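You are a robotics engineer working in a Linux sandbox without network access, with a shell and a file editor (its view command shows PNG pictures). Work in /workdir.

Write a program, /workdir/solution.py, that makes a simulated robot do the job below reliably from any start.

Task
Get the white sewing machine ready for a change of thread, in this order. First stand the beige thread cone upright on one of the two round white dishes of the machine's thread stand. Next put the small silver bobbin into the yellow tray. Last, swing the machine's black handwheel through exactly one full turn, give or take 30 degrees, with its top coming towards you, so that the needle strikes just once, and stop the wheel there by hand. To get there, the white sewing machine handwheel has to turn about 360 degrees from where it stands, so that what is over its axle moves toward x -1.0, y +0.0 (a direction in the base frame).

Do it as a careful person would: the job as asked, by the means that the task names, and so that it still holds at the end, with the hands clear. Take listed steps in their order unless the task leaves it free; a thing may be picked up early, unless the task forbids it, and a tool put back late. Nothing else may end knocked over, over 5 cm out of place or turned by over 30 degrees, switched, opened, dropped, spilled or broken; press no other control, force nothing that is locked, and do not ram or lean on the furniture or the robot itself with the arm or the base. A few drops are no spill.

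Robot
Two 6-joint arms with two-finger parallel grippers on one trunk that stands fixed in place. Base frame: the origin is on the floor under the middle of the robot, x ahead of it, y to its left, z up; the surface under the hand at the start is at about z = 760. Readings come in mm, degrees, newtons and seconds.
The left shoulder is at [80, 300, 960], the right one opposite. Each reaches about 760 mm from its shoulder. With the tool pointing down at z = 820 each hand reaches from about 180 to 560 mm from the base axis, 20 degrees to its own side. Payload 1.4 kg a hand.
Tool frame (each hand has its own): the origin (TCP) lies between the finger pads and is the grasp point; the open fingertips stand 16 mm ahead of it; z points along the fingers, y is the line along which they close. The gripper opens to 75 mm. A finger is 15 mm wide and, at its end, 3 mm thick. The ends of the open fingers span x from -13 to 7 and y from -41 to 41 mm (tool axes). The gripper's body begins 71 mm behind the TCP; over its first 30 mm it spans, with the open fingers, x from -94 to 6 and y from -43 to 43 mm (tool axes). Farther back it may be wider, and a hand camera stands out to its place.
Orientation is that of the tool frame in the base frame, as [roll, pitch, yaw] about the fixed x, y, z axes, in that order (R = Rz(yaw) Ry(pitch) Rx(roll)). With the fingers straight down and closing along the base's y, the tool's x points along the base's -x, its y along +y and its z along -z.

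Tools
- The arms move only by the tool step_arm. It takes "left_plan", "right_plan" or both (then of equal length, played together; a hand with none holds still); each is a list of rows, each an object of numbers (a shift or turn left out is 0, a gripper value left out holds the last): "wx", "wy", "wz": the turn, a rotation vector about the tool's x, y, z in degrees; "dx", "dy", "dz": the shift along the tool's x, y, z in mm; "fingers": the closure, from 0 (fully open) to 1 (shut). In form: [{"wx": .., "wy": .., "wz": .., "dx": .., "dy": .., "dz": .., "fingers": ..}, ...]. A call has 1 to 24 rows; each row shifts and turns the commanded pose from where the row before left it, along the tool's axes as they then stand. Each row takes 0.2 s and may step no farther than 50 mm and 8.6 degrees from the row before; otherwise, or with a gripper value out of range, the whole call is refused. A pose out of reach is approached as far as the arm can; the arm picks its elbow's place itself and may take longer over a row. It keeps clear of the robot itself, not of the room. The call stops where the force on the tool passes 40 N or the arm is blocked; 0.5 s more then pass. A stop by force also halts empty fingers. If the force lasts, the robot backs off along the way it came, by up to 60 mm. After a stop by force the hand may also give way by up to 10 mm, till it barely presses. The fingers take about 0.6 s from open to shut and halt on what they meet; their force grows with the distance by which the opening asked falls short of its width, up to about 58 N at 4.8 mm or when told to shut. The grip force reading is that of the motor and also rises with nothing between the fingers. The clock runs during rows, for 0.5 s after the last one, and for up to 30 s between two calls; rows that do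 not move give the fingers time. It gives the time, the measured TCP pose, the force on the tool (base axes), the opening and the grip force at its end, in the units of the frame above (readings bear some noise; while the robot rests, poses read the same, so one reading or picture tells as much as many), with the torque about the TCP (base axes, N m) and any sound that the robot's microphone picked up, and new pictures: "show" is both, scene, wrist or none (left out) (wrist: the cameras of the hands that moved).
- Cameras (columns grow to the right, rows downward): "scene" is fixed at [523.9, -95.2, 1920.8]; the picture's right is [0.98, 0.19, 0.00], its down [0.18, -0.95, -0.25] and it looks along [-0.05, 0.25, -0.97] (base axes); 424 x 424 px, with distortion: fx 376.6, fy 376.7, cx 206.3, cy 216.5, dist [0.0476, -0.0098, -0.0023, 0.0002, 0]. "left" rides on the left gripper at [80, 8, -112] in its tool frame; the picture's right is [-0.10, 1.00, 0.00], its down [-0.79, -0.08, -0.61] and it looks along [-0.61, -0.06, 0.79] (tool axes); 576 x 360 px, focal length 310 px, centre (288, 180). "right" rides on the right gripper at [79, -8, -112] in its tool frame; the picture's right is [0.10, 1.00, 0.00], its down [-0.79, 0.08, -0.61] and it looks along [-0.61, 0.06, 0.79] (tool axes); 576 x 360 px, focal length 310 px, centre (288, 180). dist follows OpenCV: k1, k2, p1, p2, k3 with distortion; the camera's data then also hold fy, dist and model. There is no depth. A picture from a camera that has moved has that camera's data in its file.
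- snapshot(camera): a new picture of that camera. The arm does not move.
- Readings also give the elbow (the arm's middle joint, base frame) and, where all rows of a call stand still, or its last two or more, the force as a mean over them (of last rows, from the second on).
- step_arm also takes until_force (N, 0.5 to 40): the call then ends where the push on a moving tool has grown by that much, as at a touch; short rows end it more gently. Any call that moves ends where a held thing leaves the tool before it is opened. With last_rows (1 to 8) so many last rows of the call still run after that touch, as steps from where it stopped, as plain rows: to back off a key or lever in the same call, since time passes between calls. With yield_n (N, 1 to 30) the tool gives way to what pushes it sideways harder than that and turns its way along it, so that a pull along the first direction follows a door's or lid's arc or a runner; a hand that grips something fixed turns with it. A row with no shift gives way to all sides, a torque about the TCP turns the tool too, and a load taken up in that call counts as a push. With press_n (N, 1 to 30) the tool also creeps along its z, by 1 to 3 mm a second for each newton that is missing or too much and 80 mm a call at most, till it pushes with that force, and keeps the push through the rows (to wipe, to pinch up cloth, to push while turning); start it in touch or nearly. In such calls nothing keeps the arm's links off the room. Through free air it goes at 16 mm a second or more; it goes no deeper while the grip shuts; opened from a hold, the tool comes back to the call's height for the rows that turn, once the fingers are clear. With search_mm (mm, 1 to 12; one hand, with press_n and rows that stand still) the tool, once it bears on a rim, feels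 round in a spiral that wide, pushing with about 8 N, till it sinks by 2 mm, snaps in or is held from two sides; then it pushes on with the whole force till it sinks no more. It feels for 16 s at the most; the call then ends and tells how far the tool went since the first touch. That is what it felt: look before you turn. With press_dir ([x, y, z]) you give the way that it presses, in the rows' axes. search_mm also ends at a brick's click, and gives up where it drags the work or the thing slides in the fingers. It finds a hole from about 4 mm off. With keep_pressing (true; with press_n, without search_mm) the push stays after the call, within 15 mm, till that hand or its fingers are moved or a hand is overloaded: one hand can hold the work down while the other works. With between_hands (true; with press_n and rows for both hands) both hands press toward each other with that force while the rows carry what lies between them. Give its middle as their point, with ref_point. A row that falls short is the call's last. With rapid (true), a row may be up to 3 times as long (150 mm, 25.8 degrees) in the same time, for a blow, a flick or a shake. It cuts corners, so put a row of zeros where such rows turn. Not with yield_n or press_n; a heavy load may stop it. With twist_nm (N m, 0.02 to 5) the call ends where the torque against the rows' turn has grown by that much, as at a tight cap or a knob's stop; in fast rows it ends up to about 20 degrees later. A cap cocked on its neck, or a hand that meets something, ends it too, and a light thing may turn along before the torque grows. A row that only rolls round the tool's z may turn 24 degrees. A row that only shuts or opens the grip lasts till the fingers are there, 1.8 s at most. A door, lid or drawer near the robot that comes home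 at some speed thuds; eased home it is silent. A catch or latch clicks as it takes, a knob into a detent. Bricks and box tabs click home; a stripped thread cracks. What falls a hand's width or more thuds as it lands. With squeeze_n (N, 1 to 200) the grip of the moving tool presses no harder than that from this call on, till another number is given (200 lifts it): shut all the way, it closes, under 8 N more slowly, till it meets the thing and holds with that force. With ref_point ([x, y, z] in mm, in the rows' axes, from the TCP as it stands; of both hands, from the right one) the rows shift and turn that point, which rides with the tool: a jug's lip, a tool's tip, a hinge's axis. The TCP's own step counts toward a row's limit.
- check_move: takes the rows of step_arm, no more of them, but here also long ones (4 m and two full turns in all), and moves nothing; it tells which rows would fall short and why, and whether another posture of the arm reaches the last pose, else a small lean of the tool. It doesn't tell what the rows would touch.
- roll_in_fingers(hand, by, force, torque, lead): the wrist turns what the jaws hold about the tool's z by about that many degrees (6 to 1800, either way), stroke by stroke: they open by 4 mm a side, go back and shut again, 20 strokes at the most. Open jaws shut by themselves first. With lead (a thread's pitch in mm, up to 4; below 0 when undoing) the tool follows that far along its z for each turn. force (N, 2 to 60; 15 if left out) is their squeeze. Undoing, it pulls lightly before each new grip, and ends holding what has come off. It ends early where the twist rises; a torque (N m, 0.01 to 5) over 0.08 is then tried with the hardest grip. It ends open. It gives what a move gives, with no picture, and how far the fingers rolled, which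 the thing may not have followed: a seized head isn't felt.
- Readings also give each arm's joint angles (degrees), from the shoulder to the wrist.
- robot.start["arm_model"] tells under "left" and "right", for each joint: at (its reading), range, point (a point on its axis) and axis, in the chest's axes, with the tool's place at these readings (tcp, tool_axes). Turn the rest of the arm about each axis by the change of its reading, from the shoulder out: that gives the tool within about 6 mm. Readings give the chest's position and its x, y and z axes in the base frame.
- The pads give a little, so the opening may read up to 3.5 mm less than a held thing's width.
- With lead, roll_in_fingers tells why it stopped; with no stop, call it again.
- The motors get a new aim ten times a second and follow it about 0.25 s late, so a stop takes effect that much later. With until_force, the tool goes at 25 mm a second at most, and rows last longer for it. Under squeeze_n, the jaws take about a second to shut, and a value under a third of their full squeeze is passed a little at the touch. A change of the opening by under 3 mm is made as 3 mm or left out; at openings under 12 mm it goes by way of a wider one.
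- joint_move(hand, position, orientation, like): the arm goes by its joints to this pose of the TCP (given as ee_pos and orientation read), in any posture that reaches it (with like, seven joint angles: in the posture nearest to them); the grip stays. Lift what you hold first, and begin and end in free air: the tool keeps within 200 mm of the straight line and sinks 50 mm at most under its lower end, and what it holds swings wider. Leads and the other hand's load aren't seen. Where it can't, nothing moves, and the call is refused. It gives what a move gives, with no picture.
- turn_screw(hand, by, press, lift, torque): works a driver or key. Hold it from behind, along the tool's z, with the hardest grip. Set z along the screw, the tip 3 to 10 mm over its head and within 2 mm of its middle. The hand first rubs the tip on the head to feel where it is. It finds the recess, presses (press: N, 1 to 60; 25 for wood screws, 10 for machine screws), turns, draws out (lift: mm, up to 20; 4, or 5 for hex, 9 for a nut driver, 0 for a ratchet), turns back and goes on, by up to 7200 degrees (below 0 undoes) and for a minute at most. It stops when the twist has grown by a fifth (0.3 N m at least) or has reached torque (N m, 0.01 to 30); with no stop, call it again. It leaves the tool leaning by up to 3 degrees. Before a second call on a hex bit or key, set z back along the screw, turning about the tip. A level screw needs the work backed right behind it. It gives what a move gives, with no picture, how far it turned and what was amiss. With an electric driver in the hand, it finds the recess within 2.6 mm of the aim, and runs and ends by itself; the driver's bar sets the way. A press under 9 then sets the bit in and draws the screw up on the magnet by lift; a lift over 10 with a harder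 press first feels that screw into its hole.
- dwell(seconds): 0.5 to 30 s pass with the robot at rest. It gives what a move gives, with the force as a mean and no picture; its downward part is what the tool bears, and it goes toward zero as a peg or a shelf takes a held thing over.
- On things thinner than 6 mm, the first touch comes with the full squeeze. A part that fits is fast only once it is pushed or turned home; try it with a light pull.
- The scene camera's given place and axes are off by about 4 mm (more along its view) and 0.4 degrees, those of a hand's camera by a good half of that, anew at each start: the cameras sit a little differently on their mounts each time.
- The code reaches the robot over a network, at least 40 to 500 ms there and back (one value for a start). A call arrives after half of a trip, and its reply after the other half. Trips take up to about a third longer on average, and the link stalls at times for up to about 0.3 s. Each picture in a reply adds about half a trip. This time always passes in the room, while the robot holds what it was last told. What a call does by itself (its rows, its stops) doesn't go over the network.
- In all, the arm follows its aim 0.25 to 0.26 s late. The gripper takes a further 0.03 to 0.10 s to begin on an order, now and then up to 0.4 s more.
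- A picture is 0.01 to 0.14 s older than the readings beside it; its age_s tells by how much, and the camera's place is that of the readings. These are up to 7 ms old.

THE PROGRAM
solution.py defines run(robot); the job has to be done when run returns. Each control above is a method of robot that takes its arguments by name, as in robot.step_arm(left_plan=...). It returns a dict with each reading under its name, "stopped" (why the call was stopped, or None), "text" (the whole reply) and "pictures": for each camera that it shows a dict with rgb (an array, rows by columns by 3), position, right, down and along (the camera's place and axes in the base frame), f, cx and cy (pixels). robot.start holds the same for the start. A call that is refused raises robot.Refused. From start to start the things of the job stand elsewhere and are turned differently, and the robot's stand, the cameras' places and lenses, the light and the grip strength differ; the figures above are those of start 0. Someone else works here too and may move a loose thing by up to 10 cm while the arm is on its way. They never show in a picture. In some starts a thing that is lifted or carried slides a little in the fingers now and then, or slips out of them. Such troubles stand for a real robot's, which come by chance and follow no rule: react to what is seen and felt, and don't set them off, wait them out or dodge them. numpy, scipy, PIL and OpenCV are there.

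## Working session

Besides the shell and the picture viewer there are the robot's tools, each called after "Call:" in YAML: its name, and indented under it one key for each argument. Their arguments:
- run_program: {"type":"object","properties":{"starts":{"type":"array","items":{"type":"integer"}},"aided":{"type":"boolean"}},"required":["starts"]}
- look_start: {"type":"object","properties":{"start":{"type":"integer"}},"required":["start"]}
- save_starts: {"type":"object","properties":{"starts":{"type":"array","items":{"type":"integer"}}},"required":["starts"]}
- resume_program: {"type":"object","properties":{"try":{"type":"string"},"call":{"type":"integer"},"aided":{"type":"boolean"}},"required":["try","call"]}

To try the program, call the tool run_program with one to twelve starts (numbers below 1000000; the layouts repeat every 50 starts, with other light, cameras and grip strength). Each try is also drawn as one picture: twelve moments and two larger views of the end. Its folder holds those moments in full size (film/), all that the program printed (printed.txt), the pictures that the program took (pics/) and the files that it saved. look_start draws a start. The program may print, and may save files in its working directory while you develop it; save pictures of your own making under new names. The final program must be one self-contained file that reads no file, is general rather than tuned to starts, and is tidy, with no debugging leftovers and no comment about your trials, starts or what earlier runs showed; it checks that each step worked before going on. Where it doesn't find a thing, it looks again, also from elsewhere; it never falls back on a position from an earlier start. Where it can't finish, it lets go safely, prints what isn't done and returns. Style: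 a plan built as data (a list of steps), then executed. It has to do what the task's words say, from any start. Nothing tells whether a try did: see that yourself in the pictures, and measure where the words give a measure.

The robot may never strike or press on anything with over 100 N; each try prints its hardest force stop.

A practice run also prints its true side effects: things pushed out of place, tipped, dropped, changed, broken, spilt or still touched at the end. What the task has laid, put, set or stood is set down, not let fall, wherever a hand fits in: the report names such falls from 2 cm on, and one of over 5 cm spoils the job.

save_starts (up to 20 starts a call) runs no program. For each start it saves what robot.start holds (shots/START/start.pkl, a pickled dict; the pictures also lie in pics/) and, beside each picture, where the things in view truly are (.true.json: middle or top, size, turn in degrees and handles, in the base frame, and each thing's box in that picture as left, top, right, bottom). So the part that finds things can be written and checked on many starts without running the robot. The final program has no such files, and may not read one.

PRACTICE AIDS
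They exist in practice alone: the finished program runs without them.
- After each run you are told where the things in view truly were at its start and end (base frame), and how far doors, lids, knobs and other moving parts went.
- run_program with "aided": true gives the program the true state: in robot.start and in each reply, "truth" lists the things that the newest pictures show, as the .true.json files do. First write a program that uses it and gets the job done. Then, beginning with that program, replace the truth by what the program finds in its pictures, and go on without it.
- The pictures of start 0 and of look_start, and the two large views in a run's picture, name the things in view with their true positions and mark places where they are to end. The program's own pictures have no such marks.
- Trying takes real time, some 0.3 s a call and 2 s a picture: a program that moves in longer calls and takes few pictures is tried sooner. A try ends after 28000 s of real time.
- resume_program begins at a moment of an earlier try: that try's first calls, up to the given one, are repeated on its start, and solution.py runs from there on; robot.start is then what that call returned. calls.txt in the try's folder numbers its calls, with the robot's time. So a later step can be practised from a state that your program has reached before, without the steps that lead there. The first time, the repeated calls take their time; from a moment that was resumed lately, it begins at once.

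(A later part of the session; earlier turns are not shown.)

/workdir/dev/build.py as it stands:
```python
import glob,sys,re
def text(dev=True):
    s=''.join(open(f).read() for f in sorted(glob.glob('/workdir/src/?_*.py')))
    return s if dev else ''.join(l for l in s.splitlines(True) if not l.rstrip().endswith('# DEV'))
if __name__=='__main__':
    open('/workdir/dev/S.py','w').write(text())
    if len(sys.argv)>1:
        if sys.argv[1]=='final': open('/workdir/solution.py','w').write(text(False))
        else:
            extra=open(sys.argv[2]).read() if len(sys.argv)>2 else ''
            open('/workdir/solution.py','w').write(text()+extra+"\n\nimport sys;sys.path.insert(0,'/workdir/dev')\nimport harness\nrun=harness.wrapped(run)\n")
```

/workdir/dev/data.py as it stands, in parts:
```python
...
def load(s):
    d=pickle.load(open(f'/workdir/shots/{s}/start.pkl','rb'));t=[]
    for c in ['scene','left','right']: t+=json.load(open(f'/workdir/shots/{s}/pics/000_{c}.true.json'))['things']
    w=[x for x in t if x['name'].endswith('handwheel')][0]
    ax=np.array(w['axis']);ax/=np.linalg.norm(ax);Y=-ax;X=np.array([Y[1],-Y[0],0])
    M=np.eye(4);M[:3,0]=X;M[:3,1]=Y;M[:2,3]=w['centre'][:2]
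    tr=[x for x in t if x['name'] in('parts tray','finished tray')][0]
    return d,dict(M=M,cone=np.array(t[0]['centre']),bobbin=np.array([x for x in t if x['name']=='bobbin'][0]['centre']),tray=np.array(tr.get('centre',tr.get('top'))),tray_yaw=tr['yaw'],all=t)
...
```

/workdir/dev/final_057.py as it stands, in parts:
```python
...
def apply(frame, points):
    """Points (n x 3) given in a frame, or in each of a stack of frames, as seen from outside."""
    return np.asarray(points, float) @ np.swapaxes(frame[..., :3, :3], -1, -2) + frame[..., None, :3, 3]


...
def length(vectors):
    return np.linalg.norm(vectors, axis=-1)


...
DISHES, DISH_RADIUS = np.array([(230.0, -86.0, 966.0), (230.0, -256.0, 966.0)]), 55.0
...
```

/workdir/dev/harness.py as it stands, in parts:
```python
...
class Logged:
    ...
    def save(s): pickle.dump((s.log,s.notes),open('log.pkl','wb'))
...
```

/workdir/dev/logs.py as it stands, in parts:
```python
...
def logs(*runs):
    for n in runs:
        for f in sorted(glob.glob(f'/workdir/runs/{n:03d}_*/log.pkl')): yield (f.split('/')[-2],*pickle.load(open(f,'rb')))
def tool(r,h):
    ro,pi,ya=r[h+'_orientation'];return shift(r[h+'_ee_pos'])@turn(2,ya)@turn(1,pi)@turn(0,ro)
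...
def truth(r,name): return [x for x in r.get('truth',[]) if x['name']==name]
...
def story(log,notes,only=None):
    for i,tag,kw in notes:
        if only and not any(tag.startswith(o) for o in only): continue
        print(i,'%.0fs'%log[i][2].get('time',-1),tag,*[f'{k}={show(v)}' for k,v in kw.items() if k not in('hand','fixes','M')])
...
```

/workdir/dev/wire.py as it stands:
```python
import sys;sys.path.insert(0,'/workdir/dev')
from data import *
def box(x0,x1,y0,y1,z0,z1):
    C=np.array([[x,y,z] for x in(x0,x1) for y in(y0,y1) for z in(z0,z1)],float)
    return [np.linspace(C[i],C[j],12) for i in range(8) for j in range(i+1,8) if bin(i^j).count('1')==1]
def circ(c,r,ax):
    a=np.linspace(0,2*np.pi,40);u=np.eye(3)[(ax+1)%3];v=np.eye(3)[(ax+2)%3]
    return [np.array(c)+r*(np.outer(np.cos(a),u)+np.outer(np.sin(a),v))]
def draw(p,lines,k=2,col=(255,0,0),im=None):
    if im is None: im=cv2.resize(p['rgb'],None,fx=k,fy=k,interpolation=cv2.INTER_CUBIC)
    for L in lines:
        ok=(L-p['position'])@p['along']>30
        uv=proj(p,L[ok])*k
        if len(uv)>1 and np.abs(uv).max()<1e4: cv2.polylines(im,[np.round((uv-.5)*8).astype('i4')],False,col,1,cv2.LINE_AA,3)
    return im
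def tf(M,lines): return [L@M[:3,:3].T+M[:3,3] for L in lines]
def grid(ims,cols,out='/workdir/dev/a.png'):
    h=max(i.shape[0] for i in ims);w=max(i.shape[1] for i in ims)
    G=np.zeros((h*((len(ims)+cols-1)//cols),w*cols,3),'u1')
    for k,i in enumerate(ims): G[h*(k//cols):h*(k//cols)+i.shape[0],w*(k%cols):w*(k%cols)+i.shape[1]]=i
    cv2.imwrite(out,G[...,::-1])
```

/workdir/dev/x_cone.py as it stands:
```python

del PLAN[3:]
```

View /workdir/runs/057_start1300/film.png

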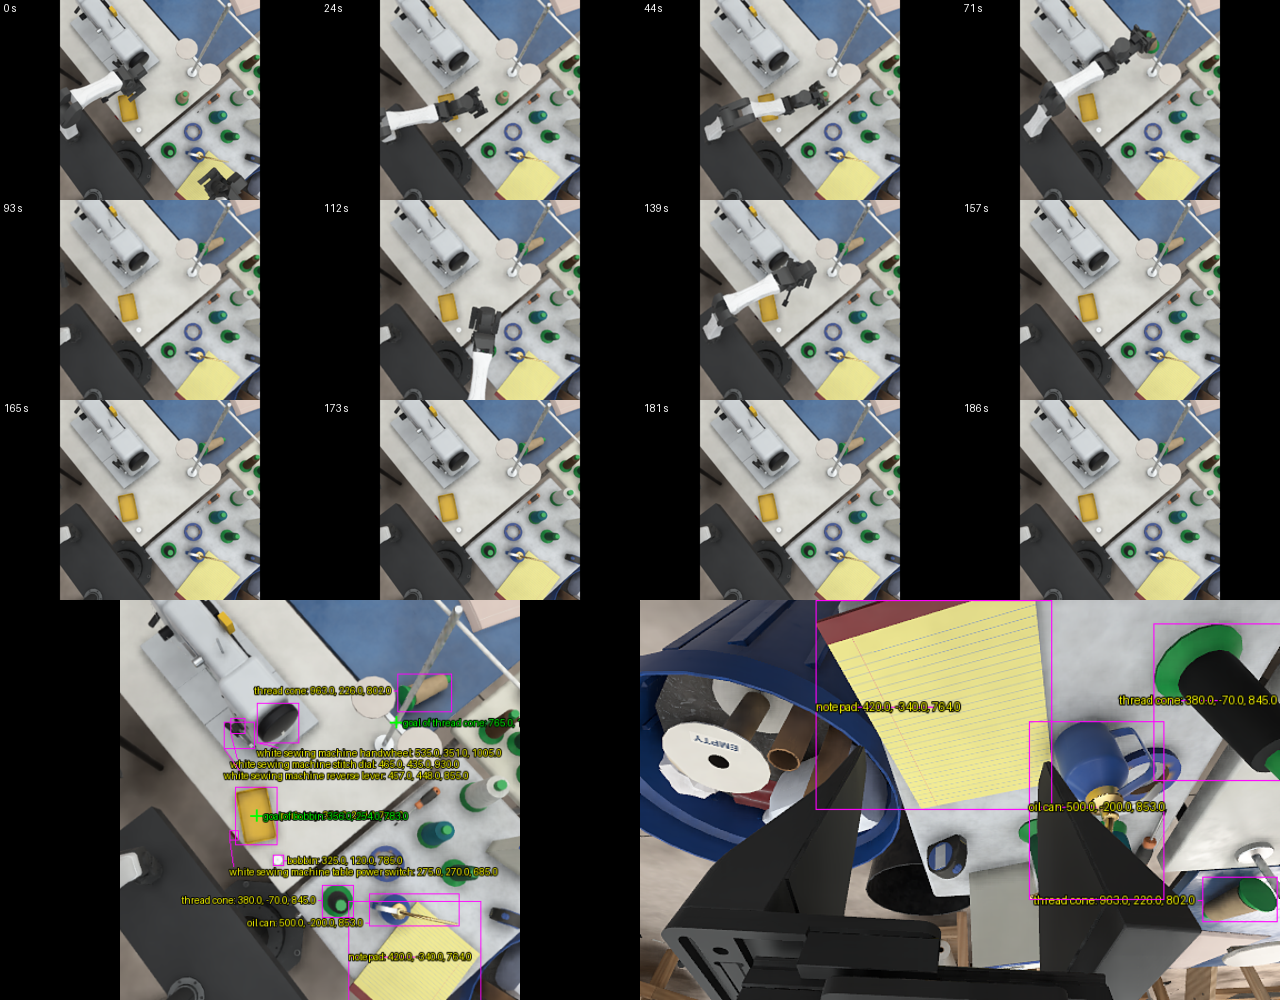

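View /workdir/runs/057_start1322/film.png

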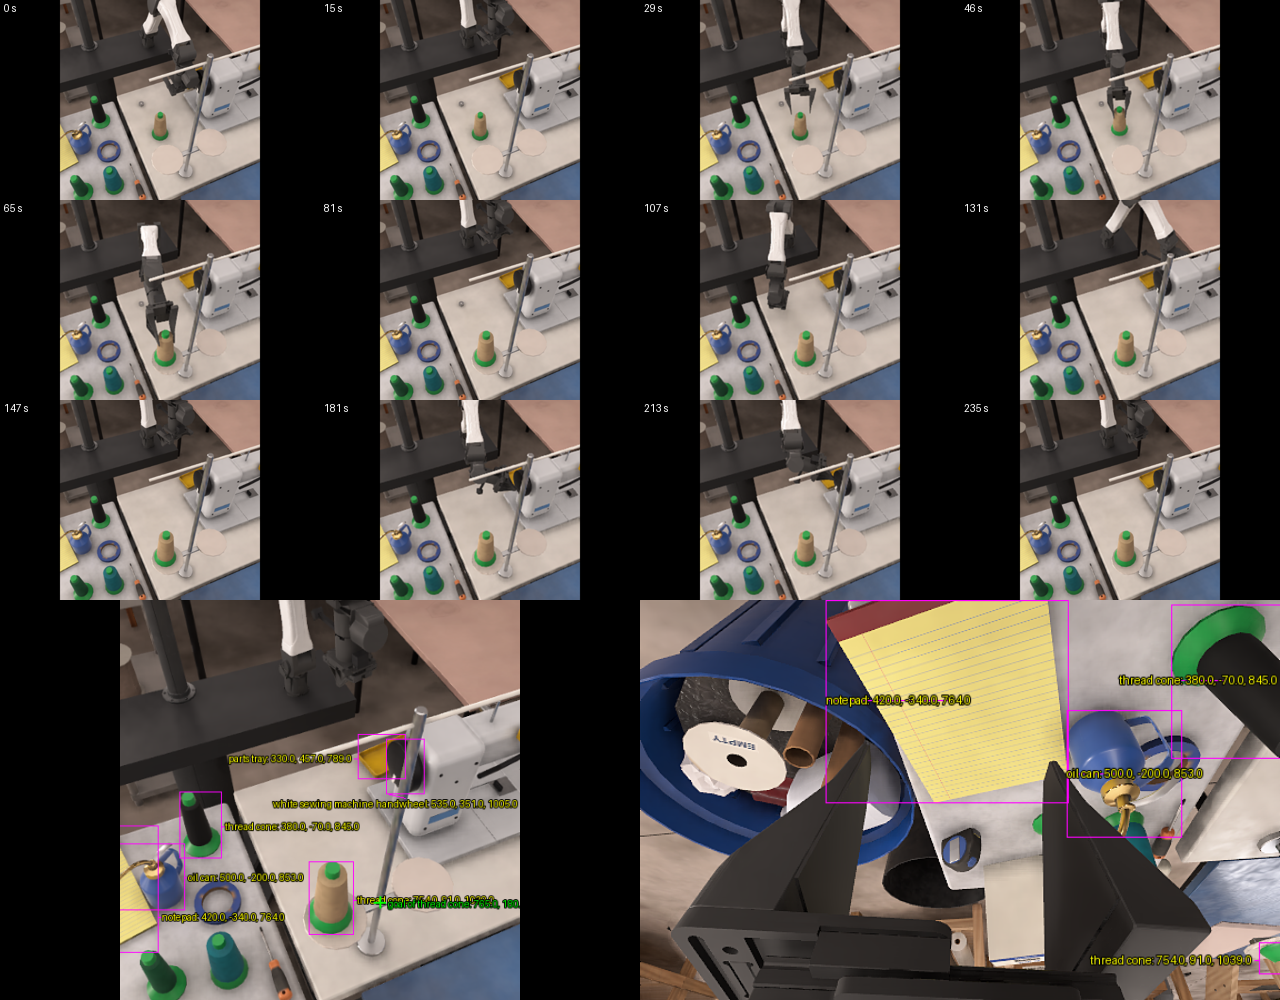

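```bash
cd /workdir && head -60 runs/057_start1300/calls.txt | tr '\n' ';'; ls runs/057_start1300 runs/057_start1300/pics | head -60
```

```text
1 0.1 s snapshot;2 13.1 s step_arm;3 16.0 s step_arm;4 16.2 s snapshot;5 24.4 s step_arm;6 25.9 s step_arm;7 26.8 s step_arm;8 27.0 s snapshot;9 28.1 s step_arm;10 29.0 s step_arm;11 29.2 s snapshot;12 32.9 s step_arm;13 34.0 s step_arm;14 34.9 s step_arm;15 35.1 s snapshot;16 38.5 s step_arm;17 39.3 s step_arm;18 39.5 s snapshot;19 40.9 s step_arm;20 42.0 s step_arm;21 43.1 s step_arm;22 44.2 s step_arm;23 46.7 s step_arm;24 46.9 s snapshot;25 48.6 s step_arm;26 50.3 s step_arm;27 51.4 s step_arm;28 51.6 s snapshot;29 59.2 s step_arm;30 60.7 s step_arm;31 61.8 s step_arm;32 62.9 s step_arm;33 63.8 s step_arm;34 64.0 s snapshot;35 65.4 s step_arm;36 65.6 s snapshot;37 67.3 s step_arm;38 68.4 s step_arm;39 69.5 s step_arm;40 70.6 s step_arm;41 71.7 s step_arm;42 72.8 s step_arm;43 74.2 s step_arm;44 75.6 s step_arm;45 76.7 s step_arm;46 82.0 s step_arm;47 82.2 s snapshot;48 83.5 s step_arm;49 84.7 s step_arm;50 84.8 s snapshot;51 92.7 s step_arm;52 94.5 s step_arm;53 94.6 s snapshot;54 99.7 s step_arm;55 100.6 s step_arm;56 100.8 s snapshot;57 105.1 s step_arm;58 111.9 s step_arm;59 113.2 s step_arm;60 114.1 s step_arm;runs/057_start1300:
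calls.txt
film
film.png
pics
printed.txt
solution.py

runs/057_start1300/pics:
000_left.json
000_left.png
000_right.json
000_right.png
000_scene.json
000_scene.png
001_scene.json
001_scene.png
005_scene.json
005_scene.png
010_scene.json
010_scene.png
013_left.json
013_left.png
018_left.json
018_left.png
022_left.json
022_left.png
029_left.json
029_left.png
034_left.json
034_left.png
041_left.json
041_left.png
044_left.json
044_left.png
058_left.json
058_left.png
061_scene.json
061_scene.png
065_scene.json
065_scene.png
069_left.json
069_left.png
076_right.json
076_right.png
083_left.json
083_left.png
086_left.json
086_left.png
091_left.json
091_left.png
094_scene.json
094_scene.png
098_scene.json
098_scene.png
101_scene.json
101_scene.png
102_scene.json
102_scene.png
105_scene.json
```

```bash
cd /workdir && python - <<'EOF'
from PIL import Image,ImageDraw
import glob
def mont(files,out,cols=3):
    W,H=480,300
    im=Image.new('RGB',(W*cols,H*((len(files)+cols-1)//cols)))
    for k,f in enumerate(files):
        p=Image.open(f).convert('RGB').resize((W,H));ImageDraw.Draw(p).text((4,4),f.split('/')[-1],fill=(255,0,0));im.paste(p,(k%cols*W,k//cols*H))
    im.save(out)
d='runs/057_start1300/pics/'
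mont([d+f'{n:03d}_left.png' for n in (22,29,34,41,44,58)],'dev/a.png')
fs=sorted(glob.glob('runs/057_start1322/pics/*_left.png'));print([f.split('/')[-1] for f in fs])
mont(fs[-9:],'dev/b.png')
EOF
cat src/i_bobbin.py | sed -n 100,180p
```

```text
['000_left.png', '012_left.png', '017_left.png', '021_left.png', '026_left.png', '031_left.png', '036_left.png', '048_left.png', '055_left.png', '058_left.png', '071_left.png', '077_left.png', '080_left.png', '100_left.png', '107_left.png', '112_left.png', '116_left.png', '118_left.png', '120_left.png', '123_left.png', '125_left.png', '127_left.png', '129_left.png', '132_left.png', '134_left.png', '136_left.png', '138_left.png', '141_left.png', '143_left.png', '145_left.png', '147_left.png', '150_left.png', '152_left.png', '154_left.png', '156_left.png', '162_left.png']
        job.note("bobbin seen", guess=top - BOBBIN_HEIGHT * UP, seen=seen, scores=[likeness], reach=18, doubt=4)  # DEV
        place = seen if likeness > 0.42 else place
        miss = (place - (arm.pose @ inverse(PINCH))[:3, 3]) * (1, 1, 0)
        ahead, aside, _ = miss @ turn(2, azimuth)[:3, :3]
        job.note("table", ahead=ahead, aside=aside, level=level, z=place[2] - level, goal=goal[2] - level)  # DEV
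        if abs(ahead) < 4.5 and abs(aside) < 10:
            break
        goal = goal + 0.8 * miss
        arm.slide(backed(arm.aimed, 0.0, 14.0))
    else:
        raise Trouble("the fingertips do not come down beside the bobbin")
    return place


def take_bobbin(job):
    tray, place = locate(job, "tray"), locate(job, "bobbin")[:3, 3]
    job.false_leads.append(place)
    job.record("bobbin", None)
    hand, azimuth, dip = choose_bobbin_grip(job, place, tray)
    job.failed_grips.append((hand, azimuth))
    arm = job.use(hand)
    place = straddle_bobbin(job, approach_bobbin(job, place, azimuth, dip), azimuth, dip)
    arm.fingers(0.0, 20.0)
    job.note("bobbin gripped", opening=arm.opening)  # DEV
    if not 8 < arm.opening < 30:
        raise job.lose_track("bobbin")
    job.origin, job.width, job.failed_grips = arm.pose, arm.opening, []
    job.take_up("bobbin", inverse(arm.pose) @ shift(place))
    arm.slide(backed(arm.aimed, 8.0, 40.0))
    arm.refuge = None
    check_hold(job)


def sight_tray(job, tray, reach):
    """Where the hand's camera shows the tray, within reach of a pose, and how far its ends are from that."""
    seen = find_tray(job.rig.look(job.arm.hand), patch(tray[:3, 3], reach, 6.0))
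    job.note("tray seen", tray=tray, seen=seen, opening=job.arm.opening)  # DEV
    if seen is None:
        raise job.lose_track("tray")
    seen = seen if seen[:3, 0] @ tray[:3, 0] > 0 else seen @ turn(2, 180.0)
    return seen, length(apply(seen - tray, [(-60, 0, 0), (60, 0, 0)])).max()


def hover_over_tray(job):
    """Carry the bobbin over the tray. Gives the tray's pose as the hand sees it and the laying pose in its frame."""
    arm = job.arm
    for _ in range(3):
        tray = locate(job, "tray")
        grip = best_laying(job, arm.hand, tray, np.degrees(np.arctan2(-job.hold[2, 2], -job.hold[0, 2])))[1]
        job.note("laying", grip=grip, dip=np.degrees(np.arcsin(-grip[2, 2])))  # DEV
        arm.travel(hovering(tray @ grip, 70.0))
        arm.settle(4.0)
        check_hold(job)
        seen, moved = sight_tray(job, tray, 120.0)
        if moved < 40:
            return seen, grip
        job.record("tray", shift((TABLE_TOP - seen[2, 3]) * UP) @ seen)
    raise job.lose_track("tray")


def lay_bobbin(job):
    rig, arm = job.rig, job.arm
    tray, grip = hover_over_tray(job)
    arm.slide(backed(tray @ grip, 5.0, 32.0))
    arm.settle(3.0)
    if sight_tray(job, tray, 18.0)[1] > 18:
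        raise job.lose_track("tray")
    arm.slide(backed(tray @ grip, 0.0, 18.0))
    set_down(job, LAY_OPENING)
    arm.slide(backed(arm.aimed, 0.0, 30.0), push=np.zeros(3))
    arm.slide(hovering(arm.aimed, 45.0))
    arm.fingers(WIDEST)
    job.bobbin_laid = bobbin_shows_in_tray(rig.look(arm.hand), tray)
    job.note("laid", ok=job.bobbin_laid)  # DEV
    if not job.bobbin_laid:
        arm.park()
        job.bobbin_laid = bobbin_shows_in_tray(rig.look("scene"), tray)
    if not job.bobbin_laid:
        raise Trouble("the bobbin does not show in the tray")
```

View /workdir/dev/a.png

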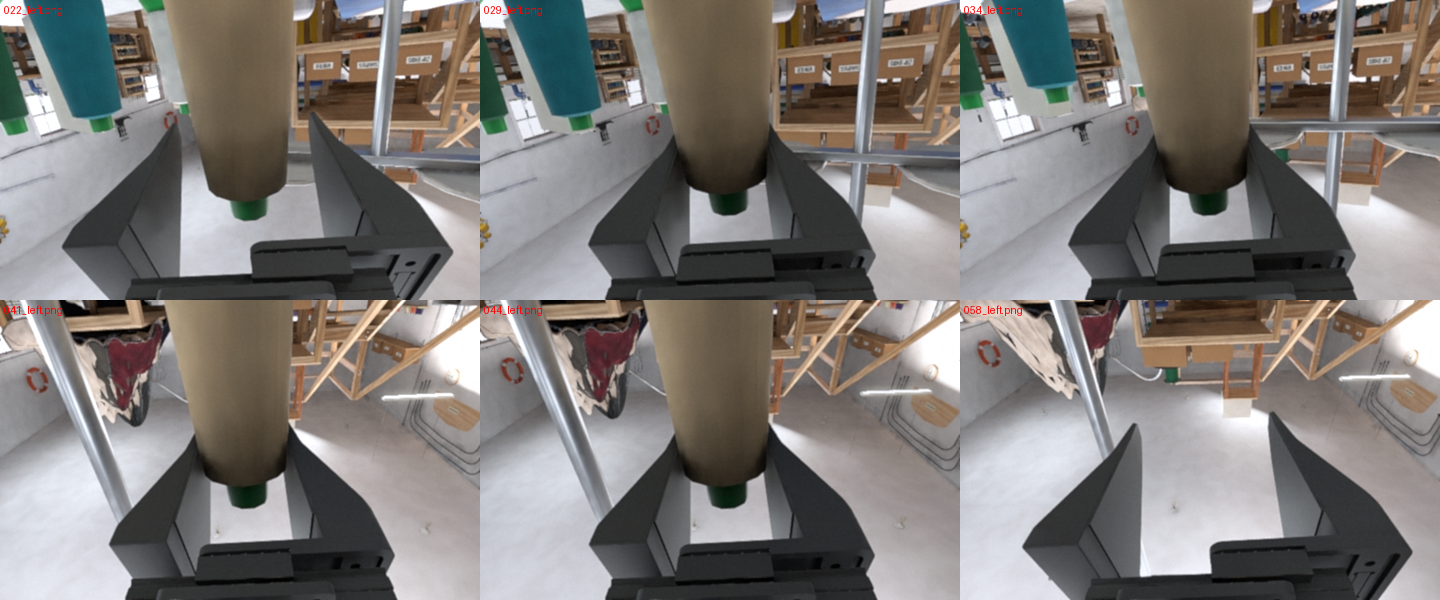

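View /workdir/dev/b.png

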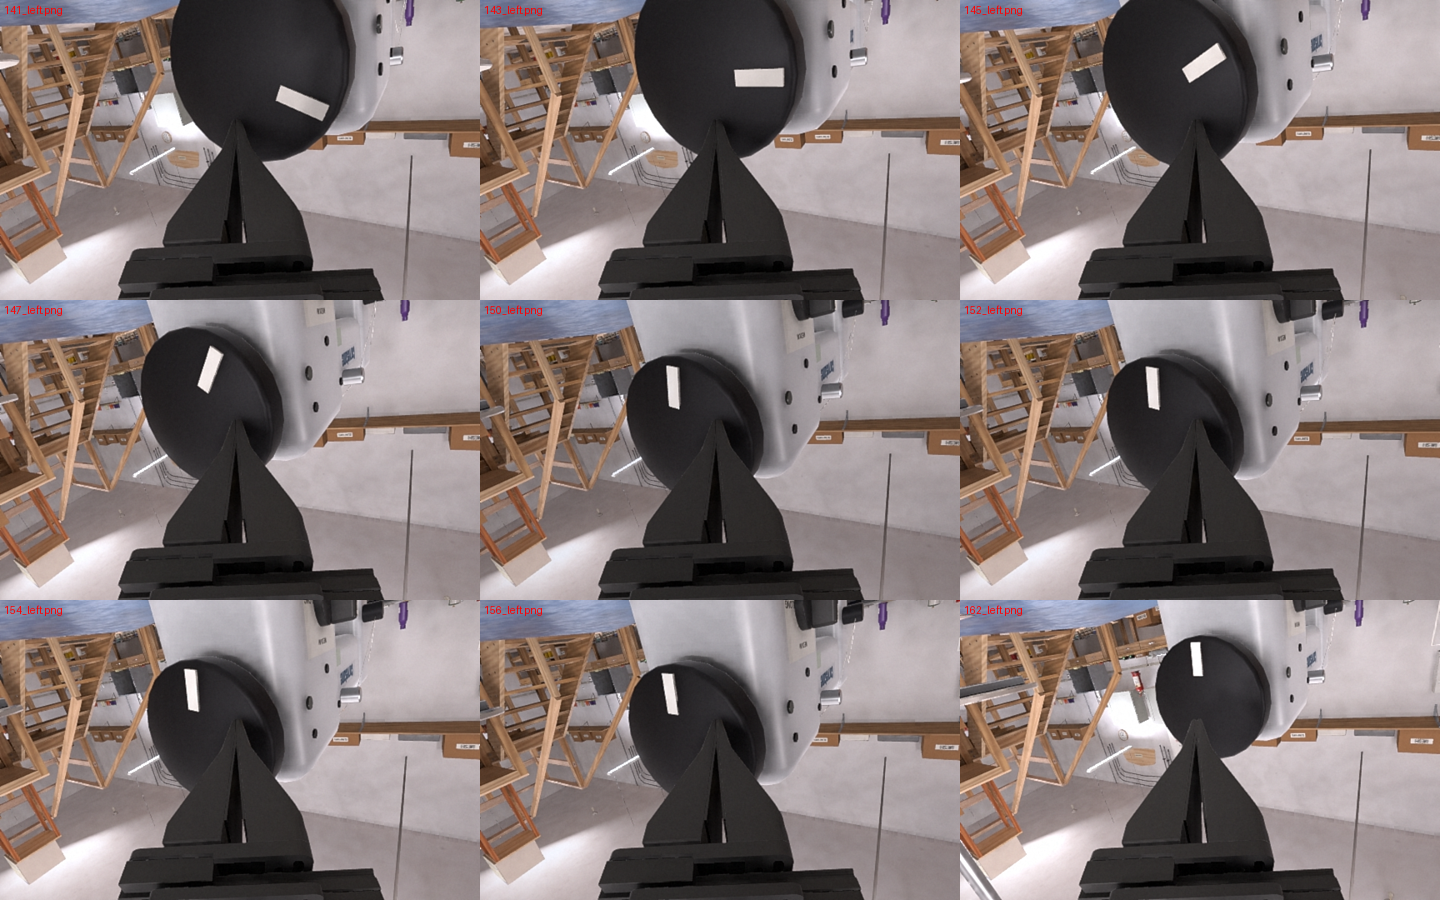

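View /workdir/runs/057_start1322/pics/100_left.png

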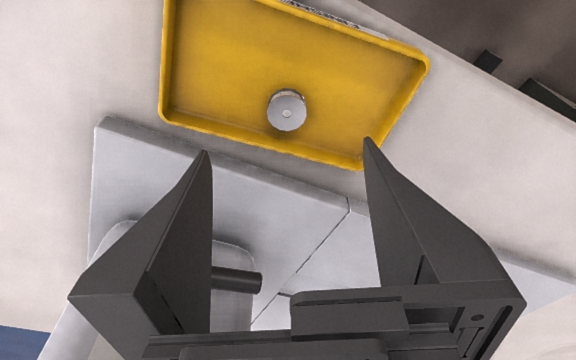

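```bash
cd /workdir && python dev/build.py dev dev/x_cone.py
```

```text
(no output)
```

Call:
run_program:
  starts: [1300]
  aided: true

```text
start 1300: the program ran to its end; ended at 86 s after 46 calls; force stops 0; side effects: none; picture: runs/058_start1300/film.png
truly, at the start (base frame, mm): thread cone middle [620.0, 99.0, 853.0], turned -20.0 degrees; white sewing machine thread stand top [765.0, 180.0, 966.0], turned -90.0 degrees; bobbin middle [325.0, 120.0, 785.0], turned 125.0 degrees; finished tray top [356.0, 254.0, 783.0], turned 63.0 degrees; white sewing machine handwheel middle [535.0, 351.0, 1005.0], turned to -0.0 degrees (shut 0.0, open 360.0); parts tray middle [356.0, 254.0, 789.0], turned 63.0 degrees; notepad middle [420.0, -340.0, 764.0], turned 100.0 degrees; white sewing machine stitch dial middle [465.0, 435.0, 930.0], turned to 90.0 degrees (shut 0.0, open 180.0); white sewing machine reverse lever middle [457.0, 448.0, 855.0], turned to 0.0 degrees (shut 0.0, open 30.0); oil can middle [500.0, -200.0, 853.0], turned 130.0 degrees; white sewing machine table power switch middle [275.0, 270.0, 685.0], turned to 0.0 degrees (shut 0.0, open 90.0); thread cone middle [380.0, -70.0, 845.0], turned 177.0 degrees; seam tape roll middle [550.0, -80.0, 766.0], turned 90.0 degrees; thread cone middle [680.0, -220.0, 833.0], turned -179.0 degrees; tape measure middle [700.0, -390.0, 793.0], turned 120.0 degrees; thread cone middle [700.0, -100.0, 833.0], turned 27.0 degrees
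truly, at the end (base frame, mm): thread cone middle [779.0, 261.0, 1039.0], turned 0.0 degrees; white sewing machine thread stand top [765.0, 180.0, 966.0], turned -90.0 degrees; bobbin middle [325.0, 120.0, 785.0], turned 125.0 degrees; finished tray top [356.0, 254.0, 783.0], turned 63.0 degrees; white sewing machine handwheel middle [535.0, 351.0, 1005.0], turned to -0.0 degrees (shut 0.0, open 360.0); notepad middle [420.0, -340.0, 764.0], turned 100.0 degrees; white sewing machine stitch dial middle [465.0, 435.0, 930.0], turned to 90.0 degrees (shut 0.0, open 180.0); oil can middle [500.0, -200.0, 853.0], turned 130.0 degrees; thread cone middle [380.0, -70.0, 845.0], turned 177.0 degrees; white sewing machine reverse lever middle [457.0, 448.0, 855.0], turned to 0.0 degrees (shut 0.0, open 30.0); parts tray middle [356.0, 254.0, 789.0], turned 63.0 degrees; white sewing machine table power switch middle [275.0, 270.0, 685.0], turned to 0.0 degrees (shut 0.0, open 90.0)
truly, parts that move: white sewing machine handwheel turns from 0 (shut) to 360 (open) degrees: -0 at the start, -0 to -0 on the way, -0 at the end; white sewing machine stitch dial turns from 0 (shut) to 180 (open) degrees: 90 at the start, 90 to 90 on the way, 90 at the end; white sewing machine reverse lever turns from 0 (shut) to 30 (open) degrees: 0 at the start, 0 to 0 on the way, 0 at the end; white sewing machine table power switch turns from 0 (shut) to 90 (open) degrees: 0 at the start, 0 to 0 on the way, 0 at the end
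Done.
```

```bash
cd /workdir/dev && python - <<'EOF'
from logs import *
name,log,notes=next(logs(58))
for i,(n,kw,r) in enumerate(log):
    if i>=18:
        if 'left_ee_pos' in r: print(i,len(kw.get('left_plan',[])) or n,r['left_ee_pos'],r['left_orientation'],r['left_ft_force'],r['left_opening'],[x.get('middle') for x in truth(r,'thread cone')][:1])
        story(log,[x for x in notes if x[0]==i and x[1].startswith(('cone','plac','TROU','down'))])
EOF
cd /workdir; python - <<'EOF'
import json
for n in (29,34,41,44,58):
    d=json.load(open(f'runs/057_start1300/pics/{n:03d}_left.json'));print(n,{k:d[k] for k in ('position','along')})
EOF
cat > solution.py <<'EOF'
def run(robot):
    s=robot.start
    print({k:s[k] for k in s if k in('time','left_ee_pos','left_orientation','left_ft_force','left_opening','left_joint angles')})
    for c in ('left','scene'):
        r=robot.snapshot(camera=c)
    print([x for x in r.get('truth',[]) if x['name']=='thread cone'][:1])
    r=robot.dwell(seconds=3.0);r=robot.snapshot(camera='left')
EOF
```

```text
18 -1s cone seen leaning=2.0 cone=[623.8 103.7 769.5] seen=[624.4 104.4 774.1] lean=[3.9 -1.08]
19 1 [631.6, 101.7, 875.0] [179.9, 69.3, 159.3] [-2.8, 1.2, 0.4] 75.0 [None]
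20 2 [632.6, 101.2, 876.2] [-180.0, 69.3, 159.6] [-3.0, 0.8, -0.2] 75.0 [None]
21 1 [632.9, 101.1, 876.9] [-179.4, 69.4, 160.3] [-0.4, -0.5, -2.6] 75.0 [None]
22 1 [633.3, 101.0, 877.8] [-177.8, 69.6, 161.9] [2.1, -2.1, -1.4] 75.0 [None]
23 1 [634.0, 101.9, 878.9] [-178.8, 69.9, 161.1] [3.8, -1.5, -1.0] 75.0 [None]
24 1 [634.3, 101.6, 880.0] [-178.8, 70.0, 161.0] [1.7, -1.3, 0.5] 42.0 [None]
25 -1s cone gripped cone=[624.4 104.4 774.1] seen=[621.3 106.7 778.9] opening=42.0
26 4 [635.7, 101.5, 882.1] [-178.7, 70.4, 161.2] [1.3, -0.9, -2.4] 42.0 [None]
27 5 [631.8, 103.5, 919.3] [-178.7, 71.7, 161.2] [4.9, -1.7, -4.1] 42.0 [None]
28 2 [627.3, 104.5, 913.6] [-178.8, 70.1, 161.1] [4.4, -1.7, -3.5] 42.0 [None]
29 -1s cone held cone=[614.4 109.5 812.5] seen=[613.9 110.6 815.1] opening=42.0 foot=[-2.2 0.82 -1.74] turn=[0.80 1.79 0.53]
29 -1s placing place=[770.1 268.2 1059.4] ease=0.55 tilt=[-1.95 0.35] drift=[18.2 7.0 -6.1]
30 24 [737.3, 270.0, 1124.2] [-159.7, 79.8, -157.7] [-7.3, -0.5, -3.8] 42.0 [None]
31 6 [761.9, 267.2, 1107.7] [-171.0, 81.6, -170.9] [-1.7, 0.3, -1.8] 42.0 [None]
32 2 [763.8, 266.7, 1104.8] [-171.7, 81.7, -172.0] [-6.3, 0.4, -3.6] 42.0 [None]
33 1 [763.8, 267.8, 1101.6] [-171.4, 82.0, -171.6] [8.0, -1.2, 1.4] 42.0 [None]
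34 -1s cone held cone=[769.9 267.6 1002.2] seen=[771.0 266.1 1004.1] opening=42.0 foot=[-2.0 -1.57 0.92] turn=[-0.77 0.84 -0.39]
35 4 [769.1, 268.6, 1081.8] [-171.4, 81.9, -171.6] [-1.9, -0.3, -1.4] 42.0 [None]
36 2 [769.1, 268.4, 1072.7] [-171.5, 81.8, -171.7] [2.7, 0.1, 0.1] 42.0 [None]
37 2 [770.9, 268.8, 1072.3] [-169.3, 83.1, -169.5] [4.5, 0.8, 1.9] 42.0 [None]
38 2 [772.1, 269.0, 1071.5] [-166.7, 84.5, -167.0] [6.7, -0.8, 2.5] 42.0 [None]
39 3 [772.3, 267.2, 1071.1] [-166.9, 84.5, -167.2] [2.7, 0.8, 0.3] 42.0 [None]
39 68s down miss=[2.2 -0.99 11.7] opening=42.0
40 1 [772.3, 267.2, 1071.2] [-166.8, 84.5, -167.2] [4.6, -0.4, 1.4] 42.4 [None]
41 1 [771.9, 267.3, 1068.4] [-167.9, 84.2, -168.2] [3.2, -0.8, 0.7] 75.0 [None]
42 23 [699.8, 268.8, 1076.0] [-170.5, 83.0, -170.9] [6.3, 0.2, 0.5] 75.0 [None]
43 -1s cone left cone=[783.9 265.3 974.0] seen=[778.9 262.8 953.6] lean=[5.1 -1.21]
44 24 [218.5, 473.2, 1037.3] [-178.4, 22.0, -131.7] [0.3, -0.3, 1.3] 75.0 [None]
45 7 [162.6, 475.8, 1030.2] [-179.8, 12.2, -120.1] [0.0, -2.9, -2.5] 75.0 [None]
29 {'position': [511.7, 154.3, 846.8], 'along': [0.8701, -0.3924, 0.298]}
34 {'position': [502.6, 158.5, 876.2], 'along': [0.8717, -0.3904, 0.2963]}
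41 {'position': [645.2, 273.7, 1026.1], 'along': [0.8698, -0.0428, 0.4916]}
44 {'position': [647.1, 270.7, 1041.1], 'along': [0.8588, -0.0347, 0.5112]}
58 {'position': [586.4, 270.8, 1011.5], 'along': [0.8301, -0.0358, 0.5564]}
```

Call:
resume_program:
  try: "057_start1300"
  call: 43
  aided: true

```text
start 1300: the program ran to its end; ended at 79 s after 4 calls; force stops 0; side effects: cone is still touched; picture: runs/059_start1300/film.png
truly, at the start (base frame, mm): thread cone middle [620.0, 99.0, 853.0], turned -20.0 degrees; white sewing machine thread stand top [765.0, 180.0, 966.0], turned -90.0 degrees; bobbin middle [325.0, 120.0, 785.0], turned 125.0 degrees; finished tray top [356.0, 254.0, 783.0], turned 63.0 degrees; white sewing machine handwheel middle [535.0, 351.0, 1005.0], turned to -0.0 degrees (shut 0.0, open 360.0); parts tray middle [356.0, 254.0, 789.0], turned 63.0 degrees; notepad middle [420.0, -340.0, 764.0], turned 100.0 degrees; white sewing machine stitch dial middle [465.0, 435.0, 930.0], turned to 90.0 degrees (shut 0.0, open 180.0); white sewing machine reverse lever middle [457.0, 448.0, 855.0], turned to 0.0 degrees (shut 0.0, open 30.0); oil can middle [500.0, -200.0, 853.0], turned 130.0 degrees; white sewing machine table power switch middle [275.0, 270.0, 685.0], turned to 0.0 degrees (shut 0.0, open 90.0); thread cone middle [380.0, -70.0, 845.0], turned 177.0 degrees; seam tape roll middle [550.0, -80.0, 766.0], turned 90.0 degrees; thread cone middle [680.0, -220.0, 833.0], turned -179.0 degrees; tape measure middle [700.0, -390.0, 793.0], turned 120.0 degrees; thread cone middle [700.0, -100.0, 833.0], turned 27.0 degrees
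truly, at the end (base frame, mm): thread cone middle [771.0, 261.0, 1046.0], turned 1.0 degrees; white sewing machine thread stand top [765.0, 180.0, 966.0], turned -90.0 degrees; bobbin middle [325.0, 120.0, 785.0], turned 125.0 degrees; finished tray top [356.0, 254.0, 783.0], turned 63.0 degrees; white sewing machine handwheel middle [535.0, 351.0, 1005.0], turned to -0.0 degrees (shut 0.0, open 360.0); notepad middle [420.0, -340.0, 764.0], turned 100.0 degrees; oil can middle [500.0, -200.0, 853.0], turned 130.0 degrees; thread cone middle [380.0, -70.0, 845.0], turned 177.0 degrees; white sewing machine stitch dial middle [465.0, 435.0, 930.0], turned to 90.0 degrees (shut 0.0, open 180.0); cross screwdriver middle [720.0, -15.0, 772.0], turned -180.0 degrees; white sewing machine reverse lever middle [457.0, 448.0, 855.0], turned to 0.0 degrees (shut 0.0, open 30.0)
truly, parts that move: white sewing machine handwheel turns from 0 (shut) to 360 (open) degrees: -0 at the start, -0 to -0 on the way, -0 at the end; white sewing machine stitch dial turns from 0 (shut) to 180 (open) degrees: 90 at the start, 90 to 90 on the way, 90 at the end; white sewing machine reverse lever turns from 0 (shut) to 30 (open) degrees: 0 at the start, 0 to 0 on the way, 0 at the end; white sewing machine table power switch turns from 0 (shut) to 90 (open) degrees: 0 at the start, 0 to 0 on the way, 0 at the end
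{'time': 74.2, 'left_ee_pos': [775.6, 265.7, 1077.2], 'left_orientation': [-126.3, 85.7, -127.0], 'left_ft_force': [12.0, -1.0, 4.2], 'left_opening': 41.2, 'left_joint angles': [3.1, 51.3, 0.0, 50.9, -9.7, 92.3, 3.6]}
[{'name': 'thread cone', 'centre': [771.0, 261.0, 1046.0], 'size': [76.0, 72.0, 147.0], 'yaw': 1.0, 'tilt': 15, 'foot_top_z': [964.0, 1129.0]}]
```

Call:
resume_program:
  try: "057_start1300"
  call: 45
  aided: true

```text
start 1300: the program ran to its end; ended at 81 s after 4 calls; force stops 0; side effects: cone tipped; picture: runs/060_start1300/film.png
truly, at the start (base frame, mm): thread cone middle [620.0, 99.0, 853.0], turned -20.0 degrees; white sewing machine thread stand top [765.0, 180.0, 966.0], turned -90.0 degrees; bobbin middle [325.0, 120.0, 785.0], turned 125.0 degrees; finished tray top [356.0, 254.0, 783.0], turned 63.0 degrees; white sewing machine handwheel middle [535.0, 351.0, 1005.0], turned to -0.0 degrees (shut 0.0, open 360.0); parts tray middle [356.0, 254.0, 789.0], turned 63.0 degrees; notepad middle [420.0, -340.0, 764.0], turned 100.0 degrees; white sewing machine stitch dial middle [465.0, 435.0, 930.0], turned to 90.0 degrees (shut 0.0, open 180.0); white sewing machine reverse lever middle [457.0, 448.0, 855.0], turned to 0.0 degrees (shut 0.0, open 30.0); oil can middle [500.0, -200.0, 853.0], turned 130.0 degrees; white sewing machine table power switch middle [275.0, 270.0, 685.0], turned to 0.0 degrees (shut 0.0, open 90.0); thread cone middle [380.0, -70.0, 845.0], turned 177.0 degrees; seam tape roll middle [550.0, -80.0, 766.0], turned 90.0 degrees; thread cone middle [680.0, -220.0, 833.0], turned -179.0 degrees; tape measure middle [700.0, -390.0, 793.0], turned 120.0 degrees; thread cone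 middle [700.0, -100.0, 833.0], turned 27.0 degrees
truly, at the end (base frame, mm): thread cone middle [963.0, 226.0, 802.0], turned 97.0 degrees; white sewing machine thread stand top [765.0, 180.0, 966.0], turned -90.0 degrees; bobbin middle [325.0, 120.0, 785.0], turned 125.0 degrees; finished tray top [356.0, 254.0, 783.0], turned 63.0 degrees; white sewing machine handwheel middle [535.0, 351.0, 1005.0], turned to -0.0 degrees (shut 0.0, open 360.0); notepad middle [420.0, -340.0, 764.0], turned 100.0 degrees; oil can middle [500.0, -200.0, 853.0], turned 130.0 degrees; thread cone middle [380.0, -70.0, 845.0], turned 177.0 degrees; white sewing machine stitch dial middle [465.0, 435.0, 930.0], turned to 90.0 degrees (shut 0.0, open 180.0); cross screwdriver middle [720.0, -15.0, 772.0], turned -180.0 degrees; white sewing machine reverse lever middle [457.0, 448.0, 855.0], turned to 0.0 degrees (shut 0.0, open 30.0)
truly, parts that move: white sewing machine handwheel turns from 0 (shut) to 360 (open) degrees: -0 at the start, -0 to -0 on the way, -0 at the end; white sewing machine stitch dial turns from 0 (shut) to 180 (open) degrees: 90 at the start, 90 to 90 on the way, 90 at the end; white sewing machine reverse lever turns from 0 (shut) to 30 (open) degrees: 0 at the start, 0 to 0 on the way, 0 at the end; white sewing machine table power switch turns from 0 (shut) to 90 (open) degrees: 0 at the start, 0 to 0 on the way, 0 at the end
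{'time': 76.7, 'left_ee_pos': [775.6, 266.3, 1076.1], 'left_orientation': [-128.1, 85.5, -128.8], 'left_ft_force': [2.4, -0.8, 1.3], 'left_opening': 74.5, 'left_joint angles': [3.0, 51.4, 0.0, 50.9, -9.5, 92.3, 3.6]}
[{'name': 'thread cone', 'centre': [963.0, 226.0, 802.0], 'size': [76.0, 72.0, 147.0], 'yaw': 98.0, 'tilt': 97, 'foot_top_z': [747.0, 858.0]}]
```

```bash
cd /workdir && cp dev/final_057.py solution.py && cat > dev/t_tilt.py <<'EOF'
from logs import *
import sys
def dipof(p): return np.degrees(np.arcsin(-p[2,2]))
def last(log,i,h):
    while h+'_ee_pos' not in log[i][2]: i-=1
    return log[i][2]
def tc(log,i):
    c=[x for x in truth(log[i][2],'thread cone') if abs(x['size'][2]-147)<2]
    return c[0] if c else None
rows=[]
for name,log,notes in logs(*[int(a) for a in sys.argv[1:]]):
    if 'truth' not in log[0][2]: continue
    g=pl=None
    for i,tag,kw in notes:
        if tag=='cone gripped': g=(i,kw);held=[]
        if tag=='cone held' and g: held.append((i,kw))
        if tag=='placing': pl=(i,kw)
        if tag=='down' and pl and g:
            h=kw['hand'];c=tc(log,i)
            if c and c['centre'][2]>1000 and g[1]['cone'][2,2]>.9:
                P=tool(last(log,i,h),h);G=tool(last(log,g[0],h),h);a=P[:2,2]/length(P[:2,2]);ga=G[:2,2]/length(G[:2,2])
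                lean=np.degrees(g[1]['cone'][:2,2])@ga;tip=lean-np.array(pl[1]['tilt'])@a
                H=tool(last(log,held[-1][0],h),h)
                D=apply(kw['M'],DISHES);end=[tc(log,k) for k in range(i+3,min(i+8,len(log))) if tc(log,k)]
                e=np.array(end[-1]['centre']) if end else np.zeros(3);dd=[d for d in ((e[:2]-D[k,:2]) for k in (0,1))];dd=min(dd,key=length)
                seen=[np.degrees(x[1]['seen'][:2,2])@a for x in held[-1:] if x[1]['seen'] is not None]
                print(name[:13].ljust(13),h[0],'grip dip %4.1f lean %4.1f tip %4.1f | plan dip %4.1f hover %4.1f (true %s, seen %4.1f) down %4.1f  change %4.1f TRUE %2d gtrue %s | end ahead %4.0f z %d'%(dipof(G),lean,tip,dipof(pl[1]['place']),dipof(H),(tc(log,held[-1][0]) or {}).get('tilt',0),lean-seen[0] if seen else 99,dipof(P),dipof(G)-dipof(P),c.get('tilt',0),(tc(log,g[0]) or {}).get('tilt',0),dd@a,e[2]))
            pl=None
EOF
cd dev && python t_tilt.py $(seq 28 58) 2>&1 | tail -70
```

```text
028_start1    r grip dip 18.0 lean  2.2 tip  3.0 | plan dip 15.7 hover 15.3 (true 3, seen -0.5) down 13.6  change  4.5 TRUE  1 gtrue 0 | end ahead    9 z 1039
028_start4    r grip dip 18.6 lean  3.2 tip  9.0 | plan dip  8.1 hover  7.8 (true 11, seen  9.8) down  4.3  change 14.3 TRUE  9 gtrue 1 | end ahead   11 z 1039
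028_start5    r grip dip 16.7 lean  0.8 tip  3.0 | plan dip 13.3 hover 13.2 (true 3, seen  1.7) down 10.2  change  6.5 TRUE  1 gtrue 0 | end ahead   11 z 1039
029_start2    r grip dip 20.1 lean  0.6 tip  3.0 | plan dip 16.4 hover 16.6 (true 2, seen  1.6) down 13.9  change  6.3 TRUE  0 gtrue 0 | end ahead    5 z 1039
030_start7    r grip dip 12.3 lean -3.2 tip -0.0 | plan dip 12.0 hover 12.0 (true 0, seen -1.3) down  9.7  change  2.6 TRUE  0 gtrue 1 | end ahead    6 z 1039
032_start200  l grip dip 20.2 lean  4.6 tip  6.0 | plan dip  7.5 hover  6.8 (true 13, seen  9.0) down  4.5  change 15.7 TRUE 13 gtrue 0 | end ahead   23 z 1039
032_start203  l grip dip 17.2 lean  4.7 tip 12.0 | plan dip  4.4 hover  4.2 (true 13, seen  9.8) down  1.9  change 15.3 TRUE 14 gtrue 1 | end ahead   18 z 1039
032_start206  r grip dip 12.8 lean -2.7 tip  5.9 | plan dip  6.9 hover  6.5 (true 6, seen  4.6) down  4.0  change  8.8 TRUE  2 gtrue 0 | end ahead    3 z 1039
032_start239  r grip dip 19.6 lean -0.0 tip -0.0 | plan dip 18.2 hover 18.0 (true 1, seen  0.8) down 15.4  change  4.2 TRUE  2 gtrue 1 | end ahead   10 z 1039
032_start240  r grip dip 16.5 lean  0.9 tip  6.0 | plan dip 10.0 hover  9.6 (true 6, seen  6.3) down  6.1  change 10.4 TRUE  4 gtrue 0 | end ahead    3 z 1039
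032_start241  l grip dip 17.6 lean  1.6 tip  9.0 | plan dip  6.2 hover  5.8 (true 13, seen  7.9) down  2.1  change 15.5 TRUE 12 gtrue 1 | end ahead    4 z 1039
032_start243  r grip dip 15.9 lean  0.1 tip  6.0 | plan dip 10.0 hover 10.3 (true 5, seen  1.6) down  7.7  change  8.2 TRUE  2 gtrue 0 | end ahead   -0 z 1039
032_start245  r grip dip 20.4 lean  0.7 tip  0.0 | plan dip 20.5 hover 19.9 (true 1, seen -0.1) down 16.8  change  3.6 TRUE  0 gtrue 0 | end ahead   20 z 1039
033_start251  r grip dip 21.2 lean  1.2 tip  2.9 | plan dip 17.2 hover 16.7 (true 4, seen  3.2) down 14.2  change  6.9 TRUE  1 gtrue 0 | end ahead   15 z 1039
033_start252  r grip dip 21.7 lean  1.5 tip  6.0 | plan dip 15.7 hover 15.8 (true 6, seen  6.2) down 12.9  change  8.8 TRUE  7 gtrue 0 | end ahead   17 z 1039
033_start254  r grip dip 18.9 lean  3.3 tip  9.0 | plan dip  9.0 hover  8.5 (true 10, seen  5.8) down  5.0  change 13.9 TRUE  9 gtrue 1 | end ahead   14 z 1039
033_start255  r grip dip 16.2 lean  0.6 tip  0.0 | plan dip 15.8 hover 15.4 (true 1, seen  0.6) down 13.1  change  3.1 TRUE  0 gtrue 0 | end ahead   -1 z 1039
033_start257  r grip dip 15.9 lean  0.1 tip  3.0 | plan dip 12.9 hover 12.6 (true 3, seen  3.9) down 11.6  change  4.3 TRUE  1 gtrue 1 | end ahead    5 z 1039
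033_start259  r grip dip 16.7 lean  0.9 tip  9.0 | plan dip  7.7 hover  7.1 (true 8, seen  6.7) down  5.0  change 11.7 TRUE  7 gtrue 0 | end ahead   -0 z 1039
033_start260  r grip dip 15.8 lean  0.5 tip  6.0 | plan dip  9.4 hover  9.0 (true 6, seen  6.1) down  6.5  change  9.3 TRUE  4 gtrue 0 | end ahead    2 z 1039
039_start1042 l grip dip 16.6 lean  1.0 tip  9.0 | plan dip  6.8 hover  6.8 (true 11, seen  8.7) down  3.9  change 12.7 TRUE  9 gtrue 1 | end ahead   -2 z 1039
042_start1042 l grip dip 16.7 lean  0.7 tip  9.0 | plan dip  6.7 hover  6.6 (true 11, seen  8.3) down  3.1  change 13.6 TRUE  9 gtrue 0 | end ahead   -1 z 1039
058_start1300 l grip dip 20.0 lean  4.0 tip  6.0 | plan dip  8.7 hover  7.9 (true 12, seen  5.9) down  5.4  change 14.6 TRUE 12 gtrue 0 | end ahead   22 z 1039
```

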